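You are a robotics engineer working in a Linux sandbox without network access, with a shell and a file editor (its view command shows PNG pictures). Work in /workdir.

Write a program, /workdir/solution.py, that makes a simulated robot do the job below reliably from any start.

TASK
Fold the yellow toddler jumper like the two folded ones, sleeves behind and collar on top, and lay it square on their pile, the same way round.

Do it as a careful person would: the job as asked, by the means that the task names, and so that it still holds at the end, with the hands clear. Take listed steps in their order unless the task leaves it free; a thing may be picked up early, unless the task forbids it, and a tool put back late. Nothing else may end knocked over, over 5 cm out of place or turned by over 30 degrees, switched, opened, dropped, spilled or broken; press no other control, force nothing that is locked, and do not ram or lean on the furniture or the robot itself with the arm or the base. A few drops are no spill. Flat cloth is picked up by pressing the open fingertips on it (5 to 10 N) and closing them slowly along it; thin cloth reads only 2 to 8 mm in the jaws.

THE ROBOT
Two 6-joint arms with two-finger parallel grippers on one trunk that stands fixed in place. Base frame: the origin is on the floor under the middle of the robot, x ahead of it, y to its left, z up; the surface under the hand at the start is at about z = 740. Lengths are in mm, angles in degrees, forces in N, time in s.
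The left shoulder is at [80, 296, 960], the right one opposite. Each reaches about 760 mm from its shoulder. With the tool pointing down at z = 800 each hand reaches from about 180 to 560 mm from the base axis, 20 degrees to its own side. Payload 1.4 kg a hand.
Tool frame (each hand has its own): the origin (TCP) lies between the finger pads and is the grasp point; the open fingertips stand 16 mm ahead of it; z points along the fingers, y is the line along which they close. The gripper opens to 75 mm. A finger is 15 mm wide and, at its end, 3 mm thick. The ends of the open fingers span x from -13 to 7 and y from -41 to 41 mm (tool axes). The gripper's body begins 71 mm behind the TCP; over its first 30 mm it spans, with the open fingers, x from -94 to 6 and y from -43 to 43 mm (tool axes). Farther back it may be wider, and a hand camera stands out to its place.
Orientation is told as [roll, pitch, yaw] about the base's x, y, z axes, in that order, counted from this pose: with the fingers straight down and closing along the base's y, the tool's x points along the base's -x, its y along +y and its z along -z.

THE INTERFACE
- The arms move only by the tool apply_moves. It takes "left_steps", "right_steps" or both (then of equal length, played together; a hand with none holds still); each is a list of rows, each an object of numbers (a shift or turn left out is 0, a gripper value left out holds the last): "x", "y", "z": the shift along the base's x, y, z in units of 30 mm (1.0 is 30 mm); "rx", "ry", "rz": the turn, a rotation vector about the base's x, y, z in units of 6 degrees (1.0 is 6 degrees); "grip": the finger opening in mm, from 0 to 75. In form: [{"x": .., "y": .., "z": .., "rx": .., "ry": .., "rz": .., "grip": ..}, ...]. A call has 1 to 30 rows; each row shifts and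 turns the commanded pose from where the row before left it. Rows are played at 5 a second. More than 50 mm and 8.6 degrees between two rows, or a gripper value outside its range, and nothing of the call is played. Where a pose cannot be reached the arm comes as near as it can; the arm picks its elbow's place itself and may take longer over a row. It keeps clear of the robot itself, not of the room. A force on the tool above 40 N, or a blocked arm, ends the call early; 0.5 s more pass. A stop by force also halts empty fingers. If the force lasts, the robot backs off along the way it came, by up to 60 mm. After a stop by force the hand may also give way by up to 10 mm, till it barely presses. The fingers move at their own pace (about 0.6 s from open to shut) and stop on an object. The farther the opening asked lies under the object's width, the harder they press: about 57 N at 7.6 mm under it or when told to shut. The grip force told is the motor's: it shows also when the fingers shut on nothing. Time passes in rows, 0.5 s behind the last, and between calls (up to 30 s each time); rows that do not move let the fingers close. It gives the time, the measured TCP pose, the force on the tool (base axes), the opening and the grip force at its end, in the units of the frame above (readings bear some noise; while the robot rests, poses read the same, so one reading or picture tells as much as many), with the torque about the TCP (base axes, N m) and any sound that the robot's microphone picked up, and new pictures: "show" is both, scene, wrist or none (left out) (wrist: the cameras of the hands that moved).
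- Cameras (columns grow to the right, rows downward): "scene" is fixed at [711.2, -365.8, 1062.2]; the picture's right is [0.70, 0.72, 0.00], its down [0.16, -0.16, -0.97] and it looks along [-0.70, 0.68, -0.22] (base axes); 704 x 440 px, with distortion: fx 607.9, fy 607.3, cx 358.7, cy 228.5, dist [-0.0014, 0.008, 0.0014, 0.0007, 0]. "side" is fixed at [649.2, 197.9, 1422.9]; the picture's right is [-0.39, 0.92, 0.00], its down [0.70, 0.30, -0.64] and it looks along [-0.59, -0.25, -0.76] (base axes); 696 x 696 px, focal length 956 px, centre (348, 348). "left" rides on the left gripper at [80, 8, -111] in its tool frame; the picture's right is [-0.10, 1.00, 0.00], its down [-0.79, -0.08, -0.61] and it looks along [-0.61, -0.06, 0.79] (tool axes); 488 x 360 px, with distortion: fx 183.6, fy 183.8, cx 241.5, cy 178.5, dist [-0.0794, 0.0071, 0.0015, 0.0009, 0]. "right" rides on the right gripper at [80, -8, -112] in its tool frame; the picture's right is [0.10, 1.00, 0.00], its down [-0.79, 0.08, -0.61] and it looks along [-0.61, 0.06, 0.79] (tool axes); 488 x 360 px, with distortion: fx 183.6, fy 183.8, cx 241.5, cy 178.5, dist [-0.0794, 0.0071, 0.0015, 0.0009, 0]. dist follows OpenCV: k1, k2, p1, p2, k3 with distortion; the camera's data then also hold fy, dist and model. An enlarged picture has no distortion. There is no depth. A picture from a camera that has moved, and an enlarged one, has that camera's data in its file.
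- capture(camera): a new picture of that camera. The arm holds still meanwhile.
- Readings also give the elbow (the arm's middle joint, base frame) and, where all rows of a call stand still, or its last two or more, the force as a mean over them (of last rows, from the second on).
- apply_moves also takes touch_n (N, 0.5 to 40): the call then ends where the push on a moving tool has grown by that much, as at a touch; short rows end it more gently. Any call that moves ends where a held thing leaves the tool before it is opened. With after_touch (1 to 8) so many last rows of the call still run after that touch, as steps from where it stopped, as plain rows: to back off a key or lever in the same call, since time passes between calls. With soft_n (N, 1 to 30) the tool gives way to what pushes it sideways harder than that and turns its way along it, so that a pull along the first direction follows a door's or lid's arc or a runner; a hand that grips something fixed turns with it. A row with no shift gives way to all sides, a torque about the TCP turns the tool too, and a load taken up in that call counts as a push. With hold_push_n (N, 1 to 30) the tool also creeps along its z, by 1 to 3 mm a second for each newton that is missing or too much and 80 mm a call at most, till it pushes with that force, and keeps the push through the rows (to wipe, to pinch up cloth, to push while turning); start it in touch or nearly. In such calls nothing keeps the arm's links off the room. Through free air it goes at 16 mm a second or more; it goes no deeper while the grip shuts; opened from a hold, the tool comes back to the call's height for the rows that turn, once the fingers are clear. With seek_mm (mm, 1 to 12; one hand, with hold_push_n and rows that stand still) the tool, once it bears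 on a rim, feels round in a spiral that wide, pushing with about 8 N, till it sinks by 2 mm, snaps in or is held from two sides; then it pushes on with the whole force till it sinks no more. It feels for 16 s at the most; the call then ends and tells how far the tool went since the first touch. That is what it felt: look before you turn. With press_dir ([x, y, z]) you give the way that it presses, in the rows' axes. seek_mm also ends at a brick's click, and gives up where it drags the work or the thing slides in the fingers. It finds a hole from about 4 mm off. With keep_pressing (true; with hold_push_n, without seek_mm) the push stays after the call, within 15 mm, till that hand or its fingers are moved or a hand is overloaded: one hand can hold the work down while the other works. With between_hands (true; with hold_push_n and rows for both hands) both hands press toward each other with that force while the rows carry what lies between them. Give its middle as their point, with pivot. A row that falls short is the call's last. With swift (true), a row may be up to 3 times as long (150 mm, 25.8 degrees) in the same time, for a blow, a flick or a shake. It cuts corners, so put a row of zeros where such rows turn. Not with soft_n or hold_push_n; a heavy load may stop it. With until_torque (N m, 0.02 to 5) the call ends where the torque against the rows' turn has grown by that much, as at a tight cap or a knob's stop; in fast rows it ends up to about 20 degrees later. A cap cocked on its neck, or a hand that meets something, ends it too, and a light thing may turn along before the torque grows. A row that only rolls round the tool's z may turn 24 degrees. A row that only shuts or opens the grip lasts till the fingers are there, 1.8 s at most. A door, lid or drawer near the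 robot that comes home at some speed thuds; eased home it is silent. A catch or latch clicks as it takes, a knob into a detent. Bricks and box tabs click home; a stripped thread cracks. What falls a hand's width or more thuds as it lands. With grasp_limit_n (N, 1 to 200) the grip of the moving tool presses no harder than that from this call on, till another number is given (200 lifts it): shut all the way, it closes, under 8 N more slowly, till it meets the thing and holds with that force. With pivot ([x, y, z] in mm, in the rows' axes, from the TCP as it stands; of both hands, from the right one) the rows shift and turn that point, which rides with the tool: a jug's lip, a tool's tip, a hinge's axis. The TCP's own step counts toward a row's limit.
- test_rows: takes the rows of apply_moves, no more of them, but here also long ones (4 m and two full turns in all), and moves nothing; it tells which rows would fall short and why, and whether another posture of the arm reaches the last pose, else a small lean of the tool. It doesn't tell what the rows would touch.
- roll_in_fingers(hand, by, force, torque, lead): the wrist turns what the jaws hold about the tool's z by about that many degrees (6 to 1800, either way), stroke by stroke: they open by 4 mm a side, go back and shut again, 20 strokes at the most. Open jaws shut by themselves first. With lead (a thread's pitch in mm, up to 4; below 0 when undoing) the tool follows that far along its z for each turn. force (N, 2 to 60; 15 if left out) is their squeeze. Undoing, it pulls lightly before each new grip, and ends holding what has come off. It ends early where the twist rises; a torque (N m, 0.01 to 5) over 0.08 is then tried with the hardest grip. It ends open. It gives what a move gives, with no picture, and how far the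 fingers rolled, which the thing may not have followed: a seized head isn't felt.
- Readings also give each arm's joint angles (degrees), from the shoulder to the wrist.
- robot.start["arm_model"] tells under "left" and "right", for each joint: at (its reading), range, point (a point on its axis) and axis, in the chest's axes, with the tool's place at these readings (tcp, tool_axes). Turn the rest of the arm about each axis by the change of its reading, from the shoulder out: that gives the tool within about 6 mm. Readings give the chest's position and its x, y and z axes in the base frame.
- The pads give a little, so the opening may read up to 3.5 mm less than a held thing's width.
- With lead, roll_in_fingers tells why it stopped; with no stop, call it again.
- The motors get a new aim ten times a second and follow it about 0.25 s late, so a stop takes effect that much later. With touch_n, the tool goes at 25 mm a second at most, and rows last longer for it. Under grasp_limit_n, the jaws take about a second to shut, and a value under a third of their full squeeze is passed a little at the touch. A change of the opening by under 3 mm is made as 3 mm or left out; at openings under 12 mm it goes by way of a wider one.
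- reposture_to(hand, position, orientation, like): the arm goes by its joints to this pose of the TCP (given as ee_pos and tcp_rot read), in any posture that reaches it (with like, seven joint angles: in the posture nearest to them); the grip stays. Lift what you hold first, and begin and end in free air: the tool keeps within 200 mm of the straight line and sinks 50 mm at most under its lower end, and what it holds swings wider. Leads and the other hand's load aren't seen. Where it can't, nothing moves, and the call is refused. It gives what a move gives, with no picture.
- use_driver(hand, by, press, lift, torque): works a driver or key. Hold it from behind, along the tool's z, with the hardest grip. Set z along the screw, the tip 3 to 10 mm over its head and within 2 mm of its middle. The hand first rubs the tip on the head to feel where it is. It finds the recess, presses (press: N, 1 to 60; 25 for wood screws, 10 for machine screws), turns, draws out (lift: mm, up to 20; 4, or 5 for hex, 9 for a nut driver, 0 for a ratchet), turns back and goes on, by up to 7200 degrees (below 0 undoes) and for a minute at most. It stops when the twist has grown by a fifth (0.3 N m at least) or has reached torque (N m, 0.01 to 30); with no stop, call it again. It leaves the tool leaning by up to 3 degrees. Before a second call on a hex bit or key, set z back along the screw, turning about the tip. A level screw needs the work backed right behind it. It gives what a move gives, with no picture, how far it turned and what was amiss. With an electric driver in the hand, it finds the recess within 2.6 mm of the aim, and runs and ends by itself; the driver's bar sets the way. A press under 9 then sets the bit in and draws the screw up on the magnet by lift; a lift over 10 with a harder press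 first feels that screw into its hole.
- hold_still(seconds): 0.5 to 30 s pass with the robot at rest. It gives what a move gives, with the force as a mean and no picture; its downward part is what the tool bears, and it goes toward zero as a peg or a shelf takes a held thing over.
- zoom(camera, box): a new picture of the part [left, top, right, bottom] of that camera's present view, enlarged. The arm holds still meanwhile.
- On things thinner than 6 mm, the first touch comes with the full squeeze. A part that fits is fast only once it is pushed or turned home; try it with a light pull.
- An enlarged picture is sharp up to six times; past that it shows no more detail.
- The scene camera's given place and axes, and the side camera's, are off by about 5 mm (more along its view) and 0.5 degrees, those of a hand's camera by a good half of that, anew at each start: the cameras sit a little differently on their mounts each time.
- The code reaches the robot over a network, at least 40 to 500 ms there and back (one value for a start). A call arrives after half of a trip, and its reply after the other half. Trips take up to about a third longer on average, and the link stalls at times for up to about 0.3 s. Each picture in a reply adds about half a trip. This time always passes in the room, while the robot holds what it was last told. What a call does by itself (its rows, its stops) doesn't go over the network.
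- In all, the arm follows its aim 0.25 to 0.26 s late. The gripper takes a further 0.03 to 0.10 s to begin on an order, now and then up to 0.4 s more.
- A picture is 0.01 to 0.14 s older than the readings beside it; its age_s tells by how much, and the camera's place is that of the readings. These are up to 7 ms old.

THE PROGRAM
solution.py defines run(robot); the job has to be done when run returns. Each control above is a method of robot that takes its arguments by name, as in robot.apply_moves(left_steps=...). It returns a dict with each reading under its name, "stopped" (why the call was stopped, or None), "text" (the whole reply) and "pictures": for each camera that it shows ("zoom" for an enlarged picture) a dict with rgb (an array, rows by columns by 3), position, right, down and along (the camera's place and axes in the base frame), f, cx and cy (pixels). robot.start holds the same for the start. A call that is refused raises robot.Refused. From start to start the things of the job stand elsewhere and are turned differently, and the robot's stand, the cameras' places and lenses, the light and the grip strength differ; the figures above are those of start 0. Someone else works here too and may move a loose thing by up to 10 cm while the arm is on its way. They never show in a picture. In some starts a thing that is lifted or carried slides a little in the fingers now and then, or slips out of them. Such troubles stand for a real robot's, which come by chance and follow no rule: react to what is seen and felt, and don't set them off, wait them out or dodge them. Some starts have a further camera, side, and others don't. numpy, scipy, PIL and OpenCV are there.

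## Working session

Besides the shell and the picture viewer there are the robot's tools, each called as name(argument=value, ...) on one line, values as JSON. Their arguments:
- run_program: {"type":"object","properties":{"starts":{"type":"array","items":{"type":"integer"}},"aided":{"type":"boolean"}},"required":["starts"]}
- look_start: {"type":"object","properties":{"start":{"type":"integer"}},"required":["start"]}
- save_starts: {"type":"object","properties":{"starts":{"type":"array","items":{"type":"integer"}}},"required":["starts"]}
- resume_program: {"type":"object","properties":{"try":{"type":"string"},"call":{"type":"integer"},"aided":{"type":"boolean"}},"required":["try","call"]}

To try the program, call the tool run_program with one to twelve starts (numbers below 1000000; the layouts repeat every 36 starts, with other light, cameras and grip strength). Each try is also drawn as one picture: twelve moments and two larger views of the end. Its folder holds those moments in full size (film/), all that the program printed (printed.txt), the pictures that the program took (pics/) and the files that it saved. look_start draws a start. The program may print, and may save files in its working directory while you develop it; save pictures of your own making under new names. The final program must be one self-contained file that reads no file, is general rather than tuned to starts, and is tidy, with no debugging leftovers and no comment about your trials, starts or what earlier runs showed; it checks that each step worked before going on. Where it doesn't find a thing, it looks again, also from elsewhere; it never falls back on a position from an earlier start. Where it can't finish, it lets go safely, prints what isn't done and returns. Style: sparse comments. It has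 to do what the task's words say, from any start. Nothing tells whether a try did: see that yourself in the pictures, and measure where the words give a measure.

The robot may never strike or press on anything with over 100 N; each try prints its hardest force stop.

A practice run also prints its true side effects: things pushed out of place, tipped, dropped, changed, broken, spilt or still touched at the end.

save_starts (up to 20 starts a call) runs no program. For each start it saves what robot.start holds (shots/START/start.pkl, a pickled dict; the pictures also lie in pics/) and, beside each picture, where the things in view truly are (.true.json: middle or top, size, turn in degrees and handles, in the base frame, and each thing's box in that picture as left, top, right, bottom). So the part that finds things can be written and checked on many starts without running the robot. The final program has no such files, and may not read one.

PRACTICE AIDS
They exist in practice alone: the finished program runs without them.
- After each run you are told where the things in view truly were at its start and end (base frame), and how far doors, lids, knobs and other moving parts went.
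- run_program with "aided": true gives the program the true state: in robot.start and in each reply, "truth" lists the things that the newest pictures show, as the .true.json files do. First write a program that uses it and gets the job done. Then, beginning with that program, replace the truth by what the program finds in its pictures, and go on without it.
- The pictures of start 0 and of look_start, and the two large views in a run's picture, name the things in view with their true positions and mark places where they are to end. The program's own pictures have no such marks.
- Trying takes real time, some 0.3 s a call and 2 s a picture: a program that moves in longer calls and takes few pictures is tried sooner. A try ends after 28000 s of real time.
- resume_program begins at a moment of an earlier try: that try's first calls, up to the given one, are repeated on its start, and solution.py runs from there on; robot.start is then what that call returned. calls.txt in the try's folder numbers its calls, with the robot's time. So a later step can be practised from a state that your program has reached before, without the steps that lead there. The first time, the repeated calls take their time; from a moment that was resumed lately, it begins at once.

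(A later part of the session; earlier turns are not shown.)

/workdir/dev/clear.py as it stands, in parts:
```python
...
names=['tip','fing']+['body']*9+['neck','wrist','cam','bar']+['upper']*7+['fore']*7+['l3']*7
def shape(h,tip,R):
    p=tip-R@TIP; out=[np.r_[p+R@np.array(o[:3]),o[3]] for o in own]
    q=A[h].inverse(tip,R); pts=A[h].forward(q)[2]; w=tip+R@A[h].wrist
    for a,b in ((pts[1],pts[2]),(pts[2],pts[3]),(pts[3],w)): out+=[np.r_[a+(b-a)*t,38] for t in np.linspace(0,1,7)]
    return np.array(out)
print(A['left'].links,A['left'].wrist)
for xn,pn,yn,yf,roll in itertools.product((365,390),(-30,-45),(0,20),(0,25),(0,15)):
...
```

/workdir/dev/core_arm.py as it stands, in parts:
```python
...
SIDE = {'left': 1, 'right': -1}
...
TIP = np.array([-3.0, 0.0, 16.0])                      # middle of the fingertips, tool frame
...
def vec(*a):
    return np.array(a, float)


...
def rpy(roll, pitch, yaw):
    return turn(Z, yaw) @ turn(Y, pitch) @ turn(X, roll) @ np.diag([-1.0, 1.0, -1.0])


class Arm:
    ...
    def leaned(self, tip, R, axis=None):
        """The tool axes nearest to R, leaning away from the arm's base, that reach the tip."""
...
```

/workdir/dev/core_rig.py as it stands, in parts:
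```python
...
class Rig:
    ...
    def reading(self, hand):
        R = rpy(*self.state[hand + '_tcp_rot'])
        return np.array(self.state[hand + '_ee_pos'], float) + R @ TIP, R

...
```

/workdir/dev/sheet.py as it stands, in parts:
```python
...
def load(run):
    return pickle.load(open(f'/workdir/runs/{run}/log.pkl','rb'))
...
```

run_program(starts=[0,1,2,3,4,5,6,7,8,9,10,11])

```text
start 0: the program ran to its end; ended at 58 s after 32 calls; force stops 0; side effects: none; picture: runs/014_start0/film.png
truly, at the start (base frame, mm): yellow toddler jumper middle [359.0, 101.0, 742.0], its own corners (two of the hem, then the upper outer ends) [[259.0, 454.0, 746.0], [257.0, -252.0, 746.0], [500.0, -64.0, 741.0], [501.0, 265.0, 741.0]], the middle of its top edge [542.0, 100.0, 742.0], 100% lying open; folded toddler jumper middle [302.0, -454.0, 778.0], turned -89.0 degrees; folded toddler jumper middle [296.0, -447.0, 753.0], turned -91.0 degrees
truly, at the end (base frame, mm): yellow toddler jumper middle [440.0, 27.0, 747.0], its own corners (two of the hem, then the upper outer ends) [[578.0, 168.0, 748.0], [607.0, -101.0, 751.0], [322.0, -126.0, 750.0], [306.0, 150.0, 759.0]], the middle of its top edge [257.0, 3.0, 742.0], 74% lying open
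FAILED 32 Stopped('out of reach') ['fold_sides', 'turn_in', 'move', 'play']

start 1: the program ran to its end; ended at 60 s after 31 calls; force stops 0; side effects: none; picture: runs/014_start1/film.png
truly, at the start (base frame, mm): yellow toddler jumper middle [442.0, 12.0, 742.0], its own corners (two of the hem, then the upper outer ends) [[362.0, 371.0, 746.0], [320.0, -334.0, 746.0], [574.0, -160.0, 741.0], [593.0, 168.0, 741.0]], the middle of its top edge [625.0, 1.0, 742.0], 100% lying open; folded toddler jumper middle [352.0, -554.0, 778.0], turned -89.0 degrees; folded toddler jumper middle [346.0, -547.0, 753.0], turned -91.0 degrees
truly, at the end (base frame, mm): yellow toddler jumper middle [425.0, 13.0, 745.0], its own corners (two of the hem, then the upper outer ends) [[593.0, 174.0, 746.0], [567.0, -118.0, 745.0], [294.0, -137.0, 762.0], [304.0, 151.0, 754.0]], the middle of its top edge [233.0, 11.0, 742.0], 81% lying open
FAILED 31 Stopped('out of reach') ['fold_sides', 'survey', 'look', 'move', 'play']

start 2: the program ran to its end; ended at 70 s after 32 calls; force stops 0; side effects: none; picture: runs/014_start2/film.png
truly, at the start (base frame, mm): yellow toddler jumper middle [430.0, 66.0, 742.0], its own corners (two of the hem, then the upper outer ends) [[313.0, 414.0, 746.0], [346.0, -291.0, 746.0], [579.0, -91.0, 741.0], [564.0, 237.0, 741.0]], the middle of its top edge [613.0, 75.0, 742.0], 100% lying open
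truly, at the end (base frame, mm): yellow toddler jumper middle [443.0, 13.0, 746.0], its own corners (two of the hem, then the upper outer ends) [[602.0, 141.0, 746.0], [600.0, -102.0, 749.0], [319.0, -132.0, 758.0], [304.0, 156.0, 752.0]], the middle of its top edge [254.0, 6.0, 742.0], 78% lying open
FAILED 32 Stopped('out of reach') ['fold_sides', 'turn_in', 'move', 'play']

start 3: the program ran to its end; ended at 61 s after 32 calls; force stops 0; side effects: none; picture: runs/014_start3/film.png
truly, at the start (base frame, mm): yellow toddler jumper middle [466.0, -47.0, 742.0], its own corners (two of the hem, then the upper outer ends) [[368.0, 307.0, 746.0], [363.0, -399.0, 746.0], [606.0, -212.0, 741.0], [609.0, 116.0, 741.0]], the middle of its top edge [649.0, -48.0, 742.0], 100% lying open; folded toddler jumper middle [352.0, -604.0, 778.0], turned -89.0 degrees; folded toddler jumper middle [346.0, -597.0, 753.0], turned -91.0 degrees
truly, at the end (base frame, mm): yellow toddler jumper middle [440.0, 0.0, 746.0], its own corners (two of the hem, then the upper outer ends) [[586.0, 131.0, 745.0], [609.0, -146.0, 748.0], [309.0, -155.0, 753.0], [307.0, 139.0, 756.0]], the middle of its top edge [251.0, -4.0, 742.0], 80% lying open
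FAILED 32 Stopped('out of reach') ['fold_sides', 'turn_in', 'move', 'play']

start 4: the program ran to its end; ended at 66 s after 32 calls; force stops 0; side effects: none; picture: runs/014_start4/film.png
truly, at the start (base frame, mm): yellow toddler jumper middle [441.0, 1.0, 742.0], its own corners (two of the hem, then the upper outer ends) [[350.0, 357.0, 746.0], [330.0, -349.0, 746.0], [578.0, -167.0, 741.0], [587.0, 161.0, 741.0]], the middle of its top edge [624.0, -4.0, 742.0], 100% lying open
truly, at the end (base frame, mm): yellow toddler jumper middle [448.0, 1.0, 745.0], its own corners (two of the hem, then the upper outer ends) [[614.0, 135.0, 746.0], [603.0, -115.0, 744.0], [309.0, -154.0, 751.0], [314.0, 150.0, 752.0]], the middle of its top edge [254.0, 0.0, 742.0], 82% lying open
FAILED 32 Stopped('out of reach') ['fold_sides', 'turn_in', 'move', 'play']

start 5: the program ran to its end; ended at 57 s after 32 calls; force stops 0; side effects: none; picture: runs/014_start5/film.png
truly, at the start (base frame, mm): yellow toddler jumper middle [380.0, 68.0, 742.0], its own corners (two of the hem, then the upper outer ends) [[299.0, 426.0, 746.0], [260.0, -279.0, 746.0], [512.0, -104.0, 741.0], [531.0, 224.0, 741.0]], the middle of its top edge [563.0, 58.0, 742.0], 100% lying open; folded toddler jumper middle [302.0, -504.0, 778.0], turned -89.0 degrees; folded toddler jumper middle [296.0, -497.0, 753.0], turned -91.0 degrees
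truly, at the end (base frame, mm): yellow toddler jumper middle [440.0, 9.0, 745.0], its own corners (two of the hem, then the upper outer ends) [[601.0, 159.0, 745.0], [603.0, -140.0, 747.0], [303.0, -154.0, 751.0], [306.0, 151.0, 761.0]], the middle of its top edge [243.0, -1.0, 742.0], 85% lying open
FAILED 32 Stopped('out of reach') ['fold_sides', 'turn_in', 'move', 'play']

start 6: the program ran to its end; ended at 75 s after 32 calls; force stops 0; side effects: none; picture: runs/014_start6/film.png
truly, at the start (base frame, mm): yellow toddler jumper middle [463.0, -100.0, 742.0], its own corners (two of the hem, then the upper outer ends) [[362.0, 253.0, 746.0], [362.0, -453.0, 746.0], [605.0, -265.0, 741.0], [605.0, 64.0, 741.0]], the middle of its top edge [646.0, -100.0, 742.0], 100% lying open; folded toddler jumper middle [402.0, -604.0, 778.0], turned -89.0 degrees; folded toddler jumper middle [396.0, -597.0, 753.0], turned -91.0 degrees
truly, at the end (base frame, mm): yellow toddler jumper middle [448.0, 2.0, 745.0], its own corners (two of the hem, then the upper outer ends) [[614.0, 132.0, 745.0], [589.0, -102.0, 748.0], [309.0, -155.0, 752.0], [314.0, 151.0, 752.0]], the middle of its top edge [255.0, -1.0, 742.0], 81% lying open
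FAILED 32 Stopped('out of reach') ['fold_sides', 'turn_in', 'move', 'play']

start 7: the program ran to its end; ended at 57 s after 32 calls; force stops 0; side effects: none; picture: runs/014_start7/film.png
truly, at the start (base frame, mm): yellow toddler jumper middle [413.0, 50.0, 742.0], its own corners (two of the hem, then the upper outer ends) [[312.0, 403.0, 746.0], [312.0, -303.0, 746.0], [555.0, -115.0, 741.0], [555.0, 214.0, 741.0]], the middle of its top edge [596.0, 50.0, 742.0], 100% lying open
truly, at the end (base frame, mm): yellow toddler jumper middle [421.0, 5.0, 746.0], its own corners (two of the hem, then the upper outer ends) [[590.0, 136.0, 746.0], [534.0, -131.0, 746.0], [294.0, -147.0, 756.0], [302.0, 142.0, 760.0]], the middle of its top edge [234.0, -2.0, 742.0], 77% lying open
FAILED 32 Stopped('stopped in row 14 (left hand): the arm was blocked (arm near the other arm); the  ['fold_sides', 'turn_in', 'move', 'play']

start 8: the program ran to its end; ended at 63 s after 32 calls; force stops 0; side effects: none; picture: runs/014_start8/film.png
truly, at the start (base frame, mm): yellow toddler jumper middle [413.0, 0.0, 742.0], its own corners (two of the hem, then the upper outer ends) [[312.0, 353.0, 746.0], [312.0, -353.0, 746.0], [555.0, -165.0, 741.0], [555.0, 164.0, 741.0]], the middle of its top edge [596.0, 0.0, 742.0], 100% lying open; folded toddler jumper middle [352.0, -504.0, 778.0], turned -89.0 degrees; folded toddler jumper middle [346.0, -497.0, 753.0], turned -91.0 degrees
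truly, at the end (base frame, mm): yellow toddler jumper middle [444.0, -5.0, 746.0], its own corners (two of the hem, then the upper outer ends) [[595.0, 123.0, 749.0], [609.0, -145.0, 746.0], [317.0, -148.0, 763.0], [309.0, 143.0, 748.0]], the middle of its top edge [255.0, -3.0, 743.0], 79% lying open
FAILED 32 Stopped('out of reach') ['fold_sides', 'turn_in', 'move', 'play']

start 9: the program ran to its end; ended at 67 s after 32 calls; force stops 0; side effects: none; picture: runs/014_start9/film.png
truly, at the start (base frame, mm): yellow toddler jumper middle [363.0, -100.0, 742.0], its own corners (two of the hem, then the upper outer ends) [[262.0, 253.0, 746.0], [262.0, -453.0, 746.0], [505.0, -264.0, 741.0], [505.0, 64.0, 741.0]], the middle of its top edge [546.0, -100.0, 742.0], 100% lying open; folded toddler jumper middle [302.0, -604.0, 778.0], turned -89.0 degrees; folded toddler jumper middle [296.0, -597.0, 753.0], turned -91.0 degrees
truly, at the end (base frame, mm): yellow toddler jumper middle [432.0, -6.0, 747.0], its own corners (two of the hem, then the upper outer ends) [[595.0, 154.0, 755.0], [569.0, -133.0, 744.0], [287.0, -158.0, 753.0], [306.0, 145.0, 756.0]], the middle of its top edge [252.0, -4.0, 742.0], 78% lying open
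FAILED 32 Stopped('stopped in row 14 (right hand): the arm was blocked; the commanded pose is now th ['fold_sides', 'turn_in', 'move', 'play']

start 10: the program ran to its end; ended at 59 s after 32 calls; force stops 0; side effects: none; picture: runs/014_start10/film.png
truly, at the start (base frame, mm): yellow toddler jumper middle [463.0, -50.0, 742.0], its own corners (two of the hem, then the upper outer ends) [[362.0, 303.0, 746.0], [362.0, -403.0, 746.0], [605.0, -215.0, 741.0], [605.0, 114.0, 741.0]], the middle of its top edge [646.0, -50.0, 742.0], 100% lying open; folded toddler jumper middle [402.0, -554.0, 778.0], turned -89.0 degrees; folded toddler jumper middle [396.0, -547.0, 753.0], turned -91.0 degrees
truly, at the end (base frame, mm): yellow toddler jumper middle [443.0, 19.0, 745.0], its own corners (two of the hem, then the upper outer ends) [[593.0, 155.0, 751.0], [611.0, -100.0, 745.0], [316.0, -143.0, 752.0], [303.0, 155.0, 757.0]], the middle of its top edge [251.0, 4.0, 742.0], 80% lying open
FAILED 32 Stopped('out of reach') ['fold_sides', 'turn_in', 'move', 'play']

start 11: the program ran to its end; ended at 68 s after 32 calls; force stops 0; side effects: none; picture: runs/014_start11/film.png
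truly, at the start (base frame, mm): yellow toddler jumper middle [363.0, 50.0, 742.0], its own corners (two of the hem, then the upper outer ends) [[262.0, 403.0, 746.0], [262.0, -303.0, 746.0], [505.0, -114.0, 741.0], [505.0, 214.0, 741.0]], the middle of its top edge [546.0, 50.0, 742.0], 100% lying open; folded toddler jumper middle [302.0, -454.0, 778.0], turned -89.0 degrees; folded toddler jumper middle [296.0, -447.0, 753.0], turned -91.0 degrees
truly, at the end (base frame, mm): yellow toddler jumper middle [446.0, -3.0, 746.0], its own corners (two of the hem, then the upper outer ends) [[597.0, 137.0, 757.0], [577.0, -126.0, 745.0], [305.0, -153.0, 745.0], [315.0, 144.0, 753.0]], the middle of its top edge [263.0, -4.0, 742.0], 75% lying open
FAILED 32 Stopped('out of reach') ['fold_sides', 'turn_in', 'move', 'play']
```

```bash
cd /workdir/dev; for s in 0 1 2 3 5 7 9; do echo == $s; tail -n 5 ../runs/014_start$s/log.txt | grep -v NOTE | cut -c1-420 | sed 's/ F \[.*//'; done; python3 tv.py 014 0,2,3,4,5,6,7,8,9,10,11 fold_sides 240 1.0 6
```

```text
== 0
#32 fold_sides/turn_in apply_moves t=57.5 real 388 
    l 14 tip [569.5 180.  803.6] [1.1, -11.3, -21.1] err [-1.9  1.5  2.9]
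    r 14 tip [365.3 153.3 801.5] [5.7, -38.1, 13.7] err [ -1.7 -14.1   3.6]
    | right hand out of reach, approached as far as the arm can: row 14 (row 14: the arm would meet the other arm; short by 13.0 mm and 0.0 degrees)
== 1
#31 fold_sides/survey/look apply_moves t=59.7 real 380 
    l 4 tip [400.2 131.  945.6] [-1.1, 2.3, 0.8] err [-77.1  -3.9   3. ]
    r 4 tip [ 389.7 -132.2  954.1] [-5.0, 2.1, 0.9] err [-78.    0.2   7.2]
    | right hand out of reach, approached as far as the arm can: row 2 (row 2: joint 4 at its end (1 is at the shoulder); short by 7.0 mm and 0.0 degrees)
== 2
    l 14 tip [581.3 183.1 807. ] [-1.0, -13.5, -16.6] err [0.6 5.1 9.4]
    r 14 tip [366.5 150.6 812. ] [-0.6, -40.7, 22.9] err [  0.6 -31.1   8.1]
    | left hand out of reach, approached as far as the arm can: row 14 (row 14: the arm would meet the other arm; short by 7.0 mm and 0.0 degrees)
    | right hand out of reach, approached as far as the arm can: row 14 (row 14: the arm would meet the other arm; short by 32.0 mm and 0.0 degrees)
== 3
#32 fold_sides/turn_in apply_moves t=60.8 real 360 
    l 13 tip [576.1 162.7 804.4] [0.7, -13.1, -21.7] err [-0.9  0.7  4.9]
    r 13 tip [362.7 142.9 807.2] [1.9, -40.4, 19.5] err [ -3.3 -10.4   3.7]
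    | right hand out of reach, approached as far as the arm can: row 13 (row 13: the arm would meet the other arm; short by 8.0 mm and 0.0 degrees)
== 5
#32 fold_sides/turn_in apply_moves t=57.4 real 360 
    l 14 tip [574.6 188.8 806.2] [0.1, -12.2, -18.6] err [-0.4 -2.   4.4]
    r 14 tip [365.3 164.  815.5] [1.8, -42.4, 19.8] err [ -0.7 -21.2   6.5]
    | right hand out of reach, approached as far as the arm can: row 14 (row 14: the arm would meet the other arm; short by 21.0 mm and 0.0 degrees)
== 7
    l 14 tip [563.5 171.6 809.4] [3.3, -10.0, -23.3] err [-0.2  2.9  8.3]
    r 14 tip [382.7 125.2 797.9] [1.5, -36.0, 17.2] err [ -3.8 -42.4   6.7]
    | right hand out of reach, approached as far as the arm can: row 14 (row 14: the arm would meet the other arm; short by 11.0 mm and 0.0 degrees)
    | stops so far: 1
== 9
    l 14 tip [569.5 159.7 806.5] [-2.2, -13.0, -21.2] err [-0.6  3.   4.2]
    r 14 tip [395.6 138.4 797.6] [2.1, -37.1, 15.0] err [  2.6 -13.8   2.7]
    | the right forearm leant on something, up to 12 N
    | stops so far: 1
```

View /workdir/v/a.png

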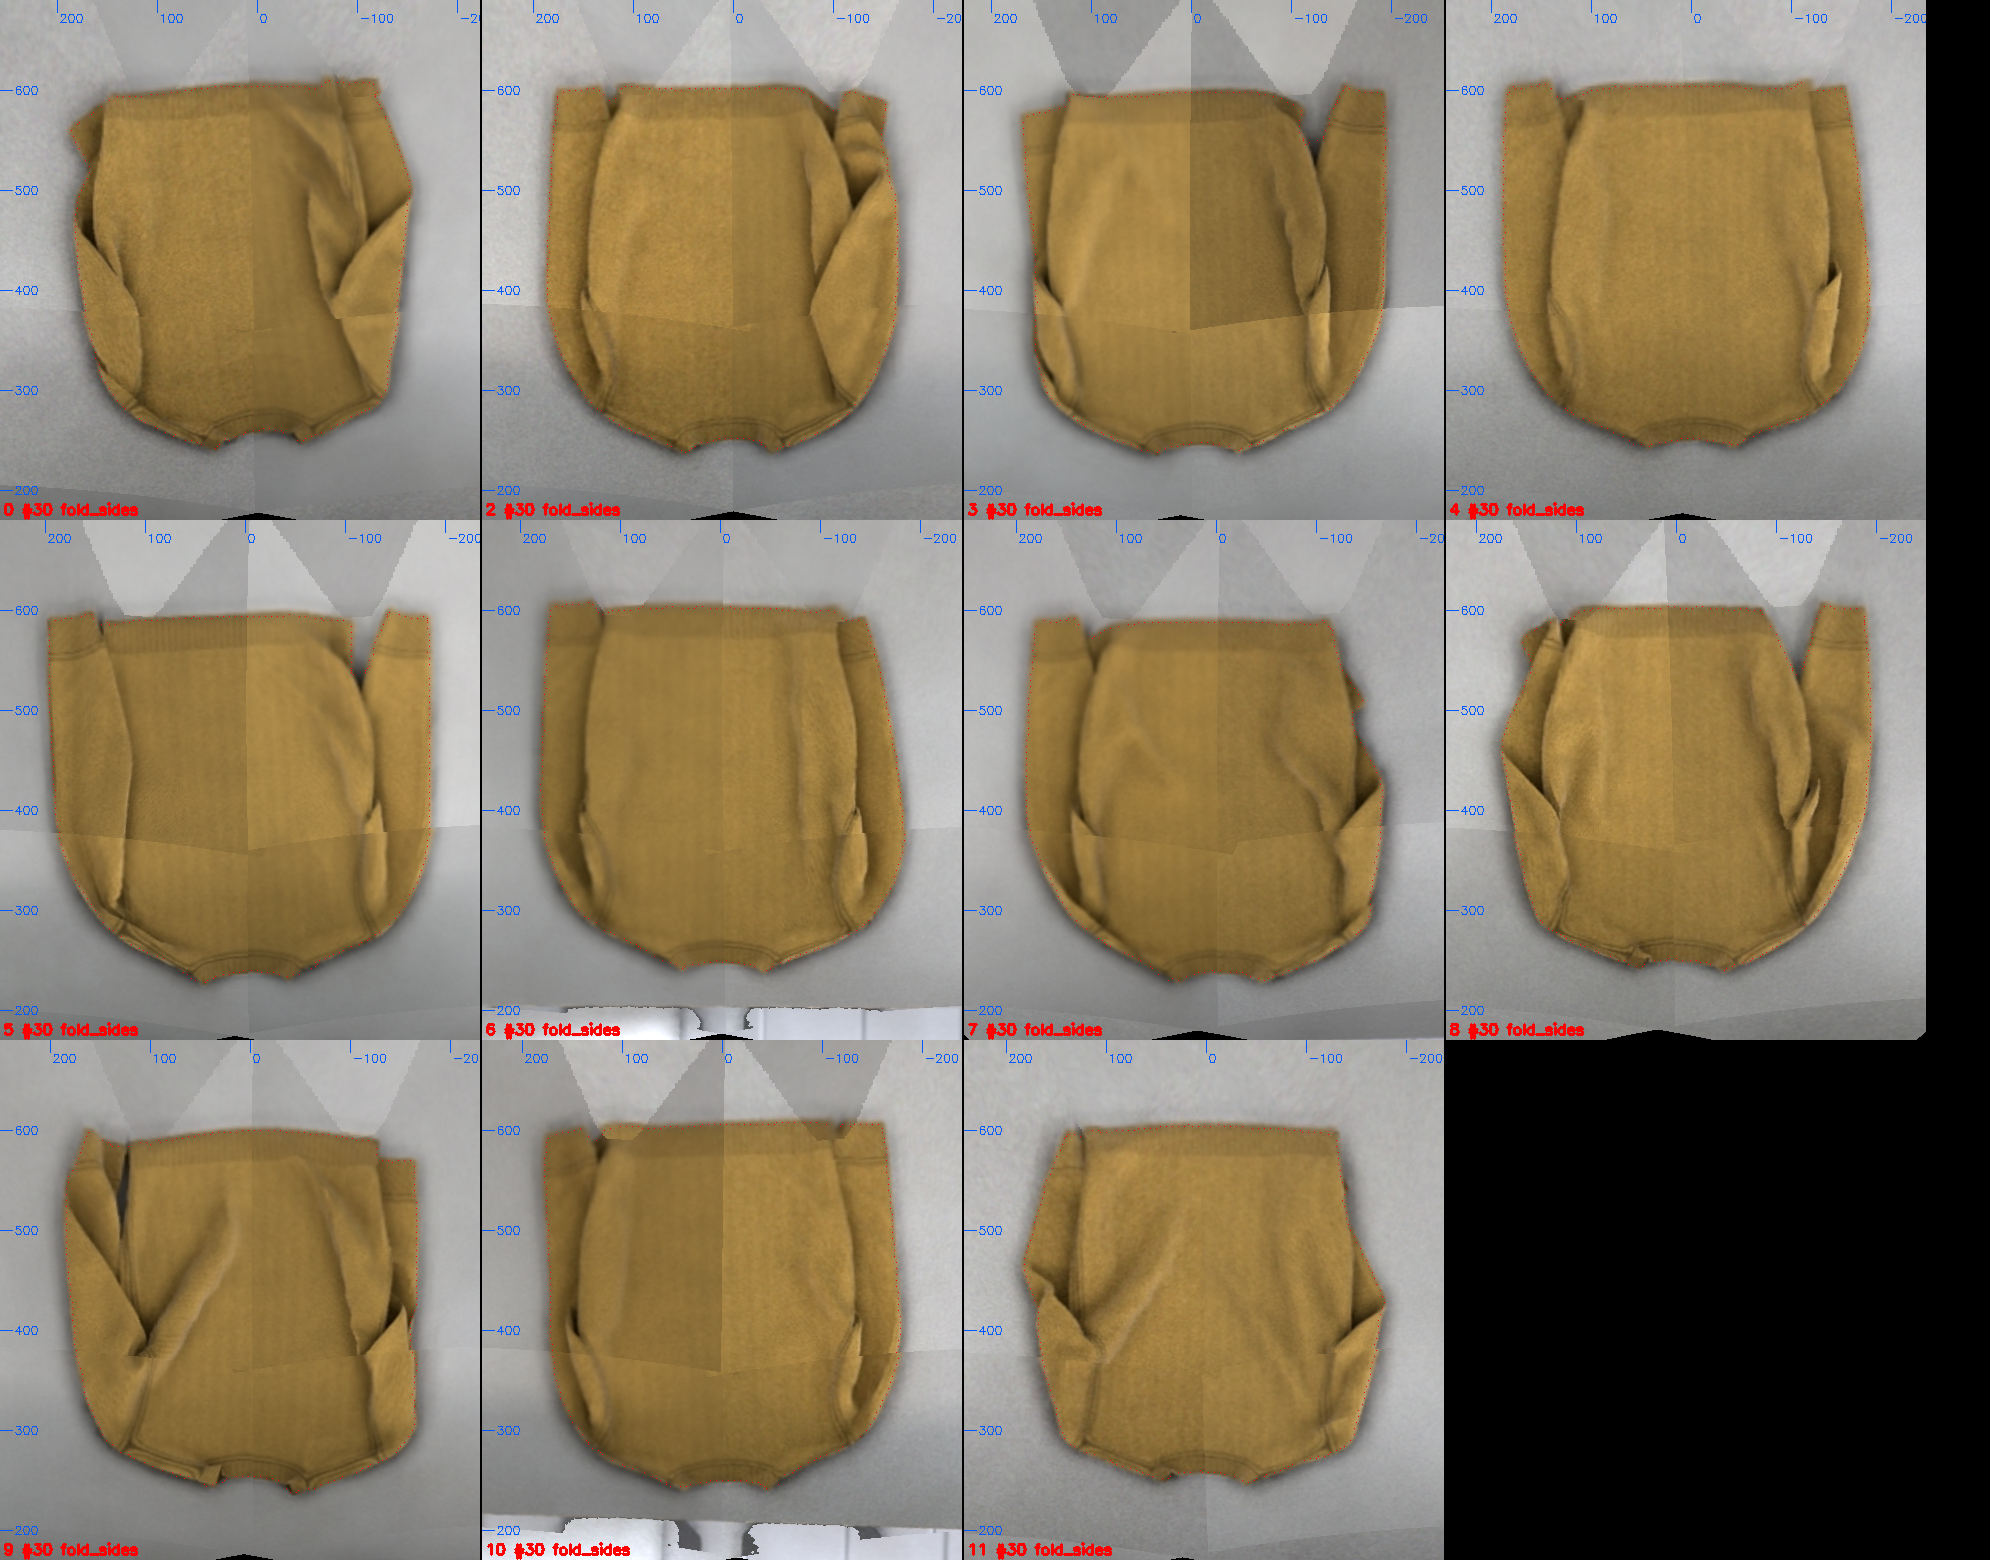

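```bash
cd /workdir/dev
python3 - <<'E'
src=open('clear.py').read(); exec(src[:src.index("print(A['left'].links")])
from sheet import load
def gap(a,b):
    d=np.linalg.norm(a[:,None,:3]-b[None,:,:3],axis=2)-a[:,None,3]-b[None,:,3]; i,j=np.unravel_index(d.argmin(),d.shape); return '%4.0f %s%d/%s%d'%(d.min(),names[i],i,names[j],j)
for s in (0,2,3,4,5,6,7,8,9,10,11):
    r=load(f'014_start{s}')[1][-1][1]; P={h:(np.array(r[h+'_ee_pos'])+rpy(*r[h+'_tcp_rot'])@TIP,rpy(*r[h+'_tcp_rot'])) for h in SIDE}
    print(s,gap(shape('right',*P['right']),shape('left',*P['left'])),P['right'][0].round(),P['left'][0].round(),np.round(r['right_elbow']),np.round(r['left_elbow']))
for xn,pn,yn,pf,yf in itertools.product((375,),(-30,-42),(20,40,55,70),(0,-35),(20,40)):
    res=[]
    for wn,zn,wf,zf,k in ((160,40,125,40,0),(160,1,125,1,0),(92,70,92,35,.5),(25,16,65,16,1),(-15,32,25,32,1)):
        tn,tf=vec(xn,wn,740+zn),vec(578,wf,740+zf); R=rpy(0,pn,yn)
        Rn=A['right'].leaned(tn,R,-R[:,1]); R=rpy(0,pf,-yf); Rf=A['left'].leaned(tf,R,-R[:,1])
        res.append(gap(shape('right',tn,Rn),shape('left',tf,Rf)))
    print(xn,pn,yn,pf,yf,*res,sep=' |')
E
```

```text
0   78 l334/upper20 [365. 153. 802.] [569. 180. 804.] [ 163. -116. 1142.] [ 313.  238. 1069.]
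2   76 l335/upper20 [366. 151. 812.] [581. 183. 807.] [ 158. -118. 1147.] [ 316.  244. 1064.]
3   76 l335/upper20 [363. 143. 807.] [576. 163. 804.] [ 157. -123. 1152.] [ 314.  231. 1062.]
4   80 l334/upper21 [375. 140. 807.] [588. 171. 811.] [ 164. -120. 1146.] [ 315.  238. 1064.]
5   70 l335/upper20 [365. 164. 816.] [575. 189. 806.] [ 156. -114. 1144.] [ 314.  245. 1069.]
6   74 body4/cam13 [390. 159. 815.] [586. 171. 811.] [ 170. -117. 1140.] [ 314.  241. 1068.]
7   65 body4/cam13 [383. 125. 798.] [564. 172. 809.] [ 172. -124. 1144.] [ 312.  230. 1067.]
8   67 l334/fore23 [395. 135. 813.] [586. 144. 807.] [ 169. -123. 1146.] [ 311.  224. 1066.]
9   52 body4/cam13 [396. 138. 798.] [569. 160. 806.] [ 178. -115. 1132.] [ 311.  234. 1071.]
10   79 l335/upper20 [380. 156. 816.] [577. 189. 808.] [ 163. -119. 1145.] [ 314.  244. 1069.]
11   66 l334/fore23 [395. 134. 817.] [587. 139. 808.] [ 168. -126. 1148.] [ 310.  224. 1066.]
375 |-30 |20 |0 |20 |  22 l331/fore23 |  30 fore28/fore23 |  49 l335/fore23 |  64 body4/cam13 |  64 body4/cam13
375 |-30 |20 |0 |40 |  22 l331/fore23 |  30 l330/fore23 |  55 l335/fore24 | 101 body4/cam13 | 102 body4/wrist12
375 |-30 |20 |-35 |20 |  31 body2/wrist12 |  31 body2/wrist12 |  41 body3/wrist12 |  56 body4/wrist12 |  56 body4/wrist12
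375 |-30 |20 |-35 |40 |  53 fore28/fore25 |  59 body3/wrist12 |  69 body4/fore27 |  88 body4/wrist12 |  88 body4/wrist12
375 |-30 |40 |0 |20 |  33 body2/cam13 |  34 body2/cam13 |  59 l335/fore24 |  71 body3/cam13 |  72 body3/cam13
375 |-30 |40 |0 |40 |  36 l332/fore23 |  44 l331/fore23 |  64 l335/fore24 | 107 body2/wrist12 | 104 body2/wrist12
375 |-30 |40 |-35 |20 |  24 body2/wrist12 |  24 body2/wrist12 |  35 body2/wrist12 |  61 body3/wrist12 |  61 body3/wrist12
375 |-30 |40 |-35 |40 |  51 body2/wrist12 |  51 body2/wrist12 |  69 body2/wrist12 |  95 body3/wrist12 |  95 body3/wrist12
375 |-30 |55 |0 |20 |  30 body2/cam13 |  31 body2/cam13 |  59 body2/cam13 |  68 body2/cam13 |  70 body2/cam13
375 |-30 |55 |0 |40 |  42 l332/fore23 |  49 l331/fore23 |  68 body4/fore24 | 101 body2/wrist12 |  97 body2/wrist12
375 |-30 |55 |-35 |20 |  20 body2/wrist12 |  20 body2/wrist12 |  29 body2/wrist12 |  55 body2/wrist12 |  55 body2/wrist12
375 |-30 |55 |-35 |40 |  45 body2/wrist12 |  45 body2/wrist12 |  62 body2/wrist12 |  91 body2/wrist12 |  91 body2/wrist12
375 |-30 |70 |0 |20 |  29 body2/cam13 |  30 body2/cam13 |  55 body2/cam13 |  62 body2/cam13 |  64 body2/cam13
375 |-30 |70 |0 |40 |  44 l332/fore24 |  51 l332/fore24 |  68 body2/fore25 |  96 body2/wrist12 |  92 body2/wrist12
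375 |-30 |70 |-35 |20 |  20 body2/wrist12 |  20 body2/wrist12 |  25 body2/wrist12 |  50 body2/wrist12 |  50 body2/wrist12
375 |-30 |70 |-35 |40 |  43 body2/wrist12 |  43 body2/wrist12 |  57 body2/wrist12 |  85 body2/wrist12 |  85 body2/wrist12
375 |-42 |20 |0 |20 |  56 l332/upper20 |  66 l331/upper20 |  67 body4/fore24 |  90 body4/cam13 |  88 body4/cam13
375 |-42 |20 |0 |40 |  55 l333/upper20 |  65 l331/upper20 |  72 body4/fore24 | 125 body4/cam13 | 126 body4/cam13
375 |-42 |20 |-35 |20 |  48 fing1/cam13 |  48 fing1/cam13 |  63 tip0/cam13 |  82 body4/wrist12 |  82 body4/wrist12
375 |-42 |20 |-35 |40 |  85 body3/wrist12 |  85 body3/wrist12 |  87 body4/fore26 | 113 body4/wrist12 | 113 body4/wrist12
375 |-42 |40 |0 |20 |  57 body2/cam13 |  57 body2/cam13 |  73 body4/fore24 |  97 body3/cam13 |  97 body3/cam13
375 |-42 |40 |0 |40 |  76 l335/fore23 |  87 l334/fore23 |  78 body4/fore24 | 133 body2/wrist12 | 129 body2/wrist12
375 |-42 |40 |-35 |20 |  46 fing1/cam13 |  46 fing1/cam13 |  61 body2/wrist12 |  87 body3/wrist12 |  87 body3/wrist12
375 |-42 |40 |-35 |40 |  76 body2/wrist12 |  76 body2/wrist12 |  93 body4/fore26 | 122 body3/wrist12 | 122 body3/wrist12
375 |-42 |55 |0 |20 |  49 body2/cam13 |  50 body2/cam13 |  76 fing1/cam13 |  94 body2/cam13 |  95 body2/cam13
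375 |-42 |55 |0 |40 |  81 body2/cam13 |  81 body2/cam13 |  83 body4/fore24 | 125 body2/wrist12 | 122 body2/wrist12
375 |-42 |55 |-35 |20 |  39 body2/wrist12 |  39 body2/wrist12 |  53 body2/wrist12 |  81 body2/wrist12 |  81 body2/wrist12
375 |-42 |55 |-35 |40 |  68 body2/wrist12 |  68 body2/wrist12 |  88 body2/wrist12 | 117 body2/wrist12 | 117 body2/wrist12
375 |-42 |70 |0 |20 |  42 body2/cam13 |  42 body2/cam13 |  72 fing1/cam13 |  86 body2/cam13 |  88 body2/cam13
375 |-42 |70 |0 |40 |  73 body2/cam13 |  73 body2/cam13 |  84 body2/fore25 | 117 body2/wrist12 | 114 body2/wrist12
375 |-42 |70 |-35 |20 |  32 body2/wrist12 |  32 body2/wrist12 |  46 body2/wrist12 |  74 body2/wrist12 |  74 body2/wrist12
375 |-42 |70 |-35 |40 |  60 body2/wrist12 |  60 body2/wrist12 |  80 body2/wrist12 | 110 body2/wrist12 | 110 body2/wrist12
```

```bash
cd /workdir/dev; wc -l *.py; cat job.py
```

```text
    27 cal4.py
    15 cal5.py
    72 cal6.py
    20 cal7.py
    79 calib2.py
    64 calib3.py
    14 calib_an.py
    19 clear.py
   122 core_arm.py
   168 core_eye.py
   154 core_eye_012.py
   124 core_rig.py
    51 design.py
    31 devproxy.py
    60 devwrap.py
    12 dry.py
    18 e1.py
    27 e2.py
    24 e3.py
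    20 e4.py
    27 e5.py
   139 e6.py
   116 e7.py
    33 ecommon.py
    84 fake.py
   210 job.py
   227 job_012.py
    59 kin.py
   125 lib0.py
    74 lib1.py
    17 look.py
    83 old_core_rig.py
    13 pv.py
    35 sheet.py
    17 t1.py
    17 t2.py
     8 t3.py
    21 t4.py
    15 t5.py
    19 t6.py
    30 t7.py
    11 t8.py
    27 tops.py
    50 tv.py
     7 vary.py
    27 vis.py
  2612 total


FOLD = 92
STOP = None
FLIP = dict(half=108, twist=0, far=710, end=285, tilt=0, inset=13)
SIDES = dict(near=145, back=20, opening=32, bite=11, roll=10, extra=0, repairs=0)
HALF = dict(w=70, inset=12, over=13, drag=30, yaw=80)
CARRY = dict(depth=28, tilt=55)


def top_edge(w):
    """How far below the collar's top the shoulder line runs at this distance from the middle."""
    return np.interp(w, OUTLINE[:13, 1], OUTLINE[:13, 0])


def side_edge(s):
    return np.interp(s, OUTLINE[16:21, 0], OUTLINE[16:21, 1])


class Box:
    """The rectangle that fits a patch of the grid best; its frame starts in the middle of the near edge."""

    def __init__(self, mask):
        points = GRID[mask]
        corners = cv2.boxPoints(cv2.minAreaRect(points.astype(np.float32)))
        dx, dy = corners[1] - corners[0]
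        yaw = (np.degrees(np.arctan2(dy, dx)) + 45) % 90 - 45
        rim = rim_of(mask)

        def misses(p):
            own = Lie(*p[:3]).own(rim)
            return softened(np.max(abs(own) - p[3:] / 2, axis=1), 3)
        p = least_squares(misses, np.r_[points.mean(0), yaw, 3.46 * Lie(0, 0, yaw).own(points).std(0)]).x
        self.middle, self.yaw, self.length, self.width = p[:2], p[2], p[3] + CELL, p[4] + CELL
        self.frame = Lie(*Lie(*p[:3]).at(-self.length / 2, 0)[:2], self.yaw)
        self.sticks_out = np.max(abs(Lie(*p[:3]).own(rim)) - p[3:] / 2)

    def __str__(self):
        return 'middle %s yaw %.1f size %.0f x %.0f out %.0f' % (self.middle.round(), self.yaw, self.length, self.width, self.sticks_out)


class Job(Rig):
    def park(self, hand):
        return {hand: (vec(330, SIDE[hand] * 310, 930), rpy(0, 0, 0))}

    def survey(self, y):
        line = Lie(0, y, 0)
        return self.look(*sorted((pair(line, x, 125, 205) for x in (330, 480)), key=lambda p: abs(p['left'][0][0] - self.aim['left'][0][0])))

    def find_jumper(self):
        views = self.survey(0)
        points = GRID[top_view(views, 'jumper', 2)]
        line = Lie(0, np.clip(points[:, 1].mean(), -50, 50), 0)
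        views += self.look(*[pair(line, *a) for a in ((290, 125, 160, -35, 0), (280, 200, 100, 10, -30), (400, 200, 100, -30, 45),
                                                      (400, 170, 100, 0, 90), (540, 125, 150, -40, 90), (600, 120, 110, -40, 0))])
        points = GRID[top_view(views, 'jumper', 2)]
        lie = fit_lie(edge_points(views), Lie(*points.mean(0) + (185, 0), 180))
        lie, miss = calibrate(views, lie, list(self.arms.values()))
        note('jumper', lie.numbers.round(1), 'miss %.1f' % miss, [np.degrees(a.errors[:6]).round(1) for a in self.arms.values()])
        return lie, views

    def find_pile(self, near):
        x, y = near
        views = self.look(*[{'right': (vec(x + dx, y + dy, TABLE + z), rpy(0, 0, yaw))} for dx, dy, z, yaw in ((-20, 20, 230, 0), (-50, 50, 150, -30))])
        box = Box(top_view(views, 'pile', 42))
        note('pile', box)
        return box

    def turn_over(self, lie, y):
        """Lifts the jumper by its shoulders and lays it down toward the robot, on its face."""
        w, twist, far, end, tilt = (FLIP[k] for k in ('half', 'twist', 'far', 'end', 'tilt'))
        s = top_edge(w) + FLIP['inset']
        for attempt in range(4):
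            spots = pair(lie, s, w, 1, -38, 65)
            spots = {h: (p, self.arms[h].leaned(p, R, -Y)) for h, (p, R) in spots.items()}
            views = self.look(raised(spots, 70), grip=36)
            seen = fit_lie(edge_points(views), lie)
            note('hover', (seen.numbers - lie.numbers).round(1))
            if self.pinch(spots, force=6 + attempt):
                break
            self.let_go(SIDE, 36, vec(0, 0, 30))
        else:
            raise Failed('the shoulders could not be picked up')
        x0, y0 = lie.at(s, 0)[:2]
        at = lambda x, k, height, yaw, pitch=-40, tilt=0: pair(Lie(0, y0 + k * (y - y0), 0), x, w, height, pitch, yaw, tilt)
        yaw = 65 + twist
        self.move(*[at(min(x0 + dx, far), 0, z, 65 + twist * min(1, z / 200)) for dx, z in ((25, 80), (90, 190), (130, 300), (130, 390))],
                  step=35, lean=-Y, show=True)
        self.move(at(far - 20, 1, 395, yaw), at(far, 1, 385, yaw), step=35, lean=-Y)
        self.move(at(far, 1, 360, yaw), at(far - 40, 1, 325, yaw), at(far - 130, 1, 270, yaw), at(end + 160, 1, 175, yaw),
                  at(end + 80, 1, 85, 75 + twist / 2, -33, tilt / 2), step=25, lean=-Y, show=True)
        self.move(at(end + 20, 1, 30, 88, -25, tilt), at(end, 1, 12, 88, -25, tilt), step=25, lean=-Y, show=True)
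        self.move(at(end - 1, 1, 13, 88, -25, tilt), grip=30, lean=-Y)
        self.move(at(end - 15, 1, 13, 88, -25, tilt), at(end - 32, 1, 22, 88, -25, tilt / 2), at(end - 25, 1, 80, 88, -25, 0), step=15, lean=-Y, show=True)
        return Lie(end - s, y, 0)

    def turn_in(self, lie, g, edges):
        """Takes the edge of side g at {hand: (s, w)} and turns it over like a page, about the line of the side fold."""
        opening, bite = SIDES['opening'], SIDES['bite']

        def pose(h, w, height, share):
            pitch, yaw = (0, -20) if SIDE[h] == g else (-39, 20)
            tip, R = lie.at(edges[h][0], g * w, height), turn(Z, lie.yaw) @ turn(X, g * share * SIDES['roll']) @ rpy(0, pitch, g * yaw)
            return tip, self.arms[h].leaned(tip, R, -R[:, 1])

        def poses(ws, heights, share=0):
            return {h: pose(h, w, z, share) for h, w, z in zip(edges, *np.broadcast_arrays(ws, heights))}
        s, edge = np.array(list(edges.values())).T
        held = edge - bite - opening / 2
        last = 2 * FOLD + 4 - held - SIDES['extra'] * (s > 250)
        middle, r = (held + last) / 2, (held - last) / 2
        aside = np.array([180 * g * SIDE[h] for h in edges])
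        self.move(poses(aside, 130), poses(aside.clip(20), 90), poses(edge - bite, 60), grip=opening)
        self.pinch(poses(edge - bite, 1), opening)
        note('turn in', {h: (np.round(e), self.state[h + '_grip_width']) for h, e in edges.items()})
        self.move(*[poses(middle + r * k * np.cos(np.radians(a)), 16 + r * k * np.sin(np.radians(a)), a / 180)
                    for a, k in ((25, 0.95), (55, 0.88), (90, 0.85), (125, 0.88), (155, 0.95), (180, 1))], step=15, lean=-Y)
        self.move(poses(last - 2, 17, 1), grip=opening, lean=-Y)
        self.move(poses(last - 20, 20, 1), poses(last - 45, 32, 1), poses(last - 40, 80), poses(aside, 130), step=30)

    def fold_sides(self, lie):
        for hand, other in (('left', 'right'), ('right', 'left')):
            g = SIDE[hand]
            own = lie.own(GRID[top_view(self.survey(lie.origin[1]), 'jumper', 6)]) * (1, g)
            hem = np.percentile(own[abs(own[:, 1] - 90) < 20, 0], 99.5)
            edge = lambda s: (s, own[abs(own[:, 0] - s) < 7, 1].max())
            self.turn_in(lie, g, {hand: edge(hem - SIDES['back']), other: edge(SIDES['near'])})

    def fold_in_half(self, lie):
        """Lays the shoulders on the hem, so that the collar comes up on top."""
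        mask = top_view(self.survey(lie.origin[1]), 'jumper', 10)
        box = Box(mask)
        own = box.frame.own(GRID[mask])
        w = HALF['w']
        near = np.mean([own[abs(own[:, 1] - g * w) < 8, 0].min() for g in SIDE.values()])
        hem = np.median([own[abs(own[:, 1] - v) < 4, 0].max() for v in range(-60, 61, 10)])
        note('strip', box, 'near %.0f hem %.0f' % (near, hem))
        s0 = near + HALF['inset']
        s1 = hem - HALF['inset'] - top_edge(w) + HALF['over']
        spots = pair(box.frame, s0, w, 1, -33, 88)
        self.move(pair(box.frame, s0 + 40, 110, 120, -25, 70), grip=36)
        for attempt in range(3):
            if self.pinch(spots, force=7 + attempt):
                break
            self.let_go(SIDE, 36, vec(0, 0, 20))
        else:
            raise Failed('the shoulders could not be picked up')
        r, way = (s1 - s0) / 2, []
        for angle, k in ((25, 0.95), (55, 0.88), (90, 0.88), (125, 0.92), (155, 0.97), (180, 1)):
            u = angle / 180
            way.append(pair(box.frame, s0 + r - r * k * np.cos(np.radians(angle)), w, 8 + 20 * u + r * k * np.sin(np.radians(angle)),
                            -33 - 7 * u, 88 + (HALF['yaw'] - 88) * u))
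        self.move(*way, step=25, lean=-Y)
        self.let_go(SIDE, 30, vec(0, 25, 70))
        return box.frame.at(hem - 90, 0)[:2]

    def find_packet(self, near):
        line = Lie(0, near[1], 0)
        views = self.look(pair(line, near[0] - 10, 110, 220), pair(line, near[0] + 60, 110, 160, -15, 45))
        box = Box(top_view(views, 'jumper', 18))
        note('packet', box)
        return box

    def lay_on_pile(self, packet, pile):
        """Slides a finger under the fold, carries the jumper hanging from it and lays it on the pile."""
        arm, tilt, depth = self.arms['right'], CARRY['tilt'], CARRY['depth']
        skew = 22

        def at(frame, s, height, tilt, opening=0):
            R = turn(Z, frame.yaw + skew) @ turn(Y, -tilt) @ rpy(0, 0, -90)
            return frame.at(s, 0, height) + opening / 2 * R[:, 1] * np.sign(R[2, 1]), R
        right = lambda *a: {'right': at(*a)}
        f = packet.frame
        self.move({**self.park('left'), **right(f, -35, 110, tilt - 15, 75)}, grip=75)
        self.move(right(f, -20, 25, tilt, 75))
        self.play([({'right': arm.pressing(*at(f, -20, z, tilt, 75), -force * Z)}, 75)
                   for z, force in ((12, 0), (4, 0), (-1, 1), (-2, 3), (-2, 4))])
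        p, R = self.pose('right')
        floor = (p - 37.5 * R[:, 1] * np.sign(R[2, 1]))[2] - TABLE
        note('floor %.1f' % floor)
        self.play([(right(f, -20, floor + 5, tilt, 75), 75), (right(f, -19, floor + 5, tilt, 75), 75)])
        self.play([(right(f, s, floor + 4, tilt, 75), 75) for s in np.linspace(-14, depth, 8)], show=True)
        self.play([(right(f, depth, floor + 7 - w / 25, tilt, w), w) for w in (66, 57, 48, 39, 30, 21, 13, 0, 0)])
        note('clamp', self.state['right_grip_width'])
        self.move(right(f, depth + 10, 50, tilt), right(f, depth + 70, 140, tilt - 8), right(f, depth + 70, 250, 40), step=25, show=True)
        g = Lie(*Lie(*pile.middle, pile.yaw).at(-packet.length / 2, 0)[:2], pile.yaw)
        self.move(right(g, depth + 150, 260, 40), step=30, show=True)
        self.move(right(g, depth + 110, 190, 40), right(g, depth + 50, 120, 47), right(g, depth, 61, tilt), step=15, show=True)
        self.play([(right(g, depth - w / 5, 58, tilt, w), w) for w in (20, 40, 60)])
        self.move(right(g, depth - 50, 58, tilt, 60), step=10)
        self.move(right(g, depth - 45, 150, 20, 60))

    def check_pile(self, pile):
        x, y = pile.middle
        views = self.look(*[{'right': (vec(x + dx, y + dy, TABLE + z), rpy(0, 0, yaw))} for dx, dy, z, yaw in ((-50, 50, 170, -30), (-20, 20, 250, 0))])
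        box = Box(top_view(views, 'jumper', 68))
        note('on pile', box, 'off', (box.middle - pile.middle).round())

    def do(self):
        lie, views = self.find_jumper()
        pile = GRID[top_view(views, 'pile', 45)].mean(0)
        lie = self.turn_over(lie, 0)
        self.fold_sides(lie)
        if STOP == 'sides':
            return
        packet = self.find_packet(self.fold_in_half(lie))
        self.move(self.park('left'))
        pile = self.find_pile(pile)
        self.lay_on_pile(packet, pile)
        self.check_pile(pile)
```

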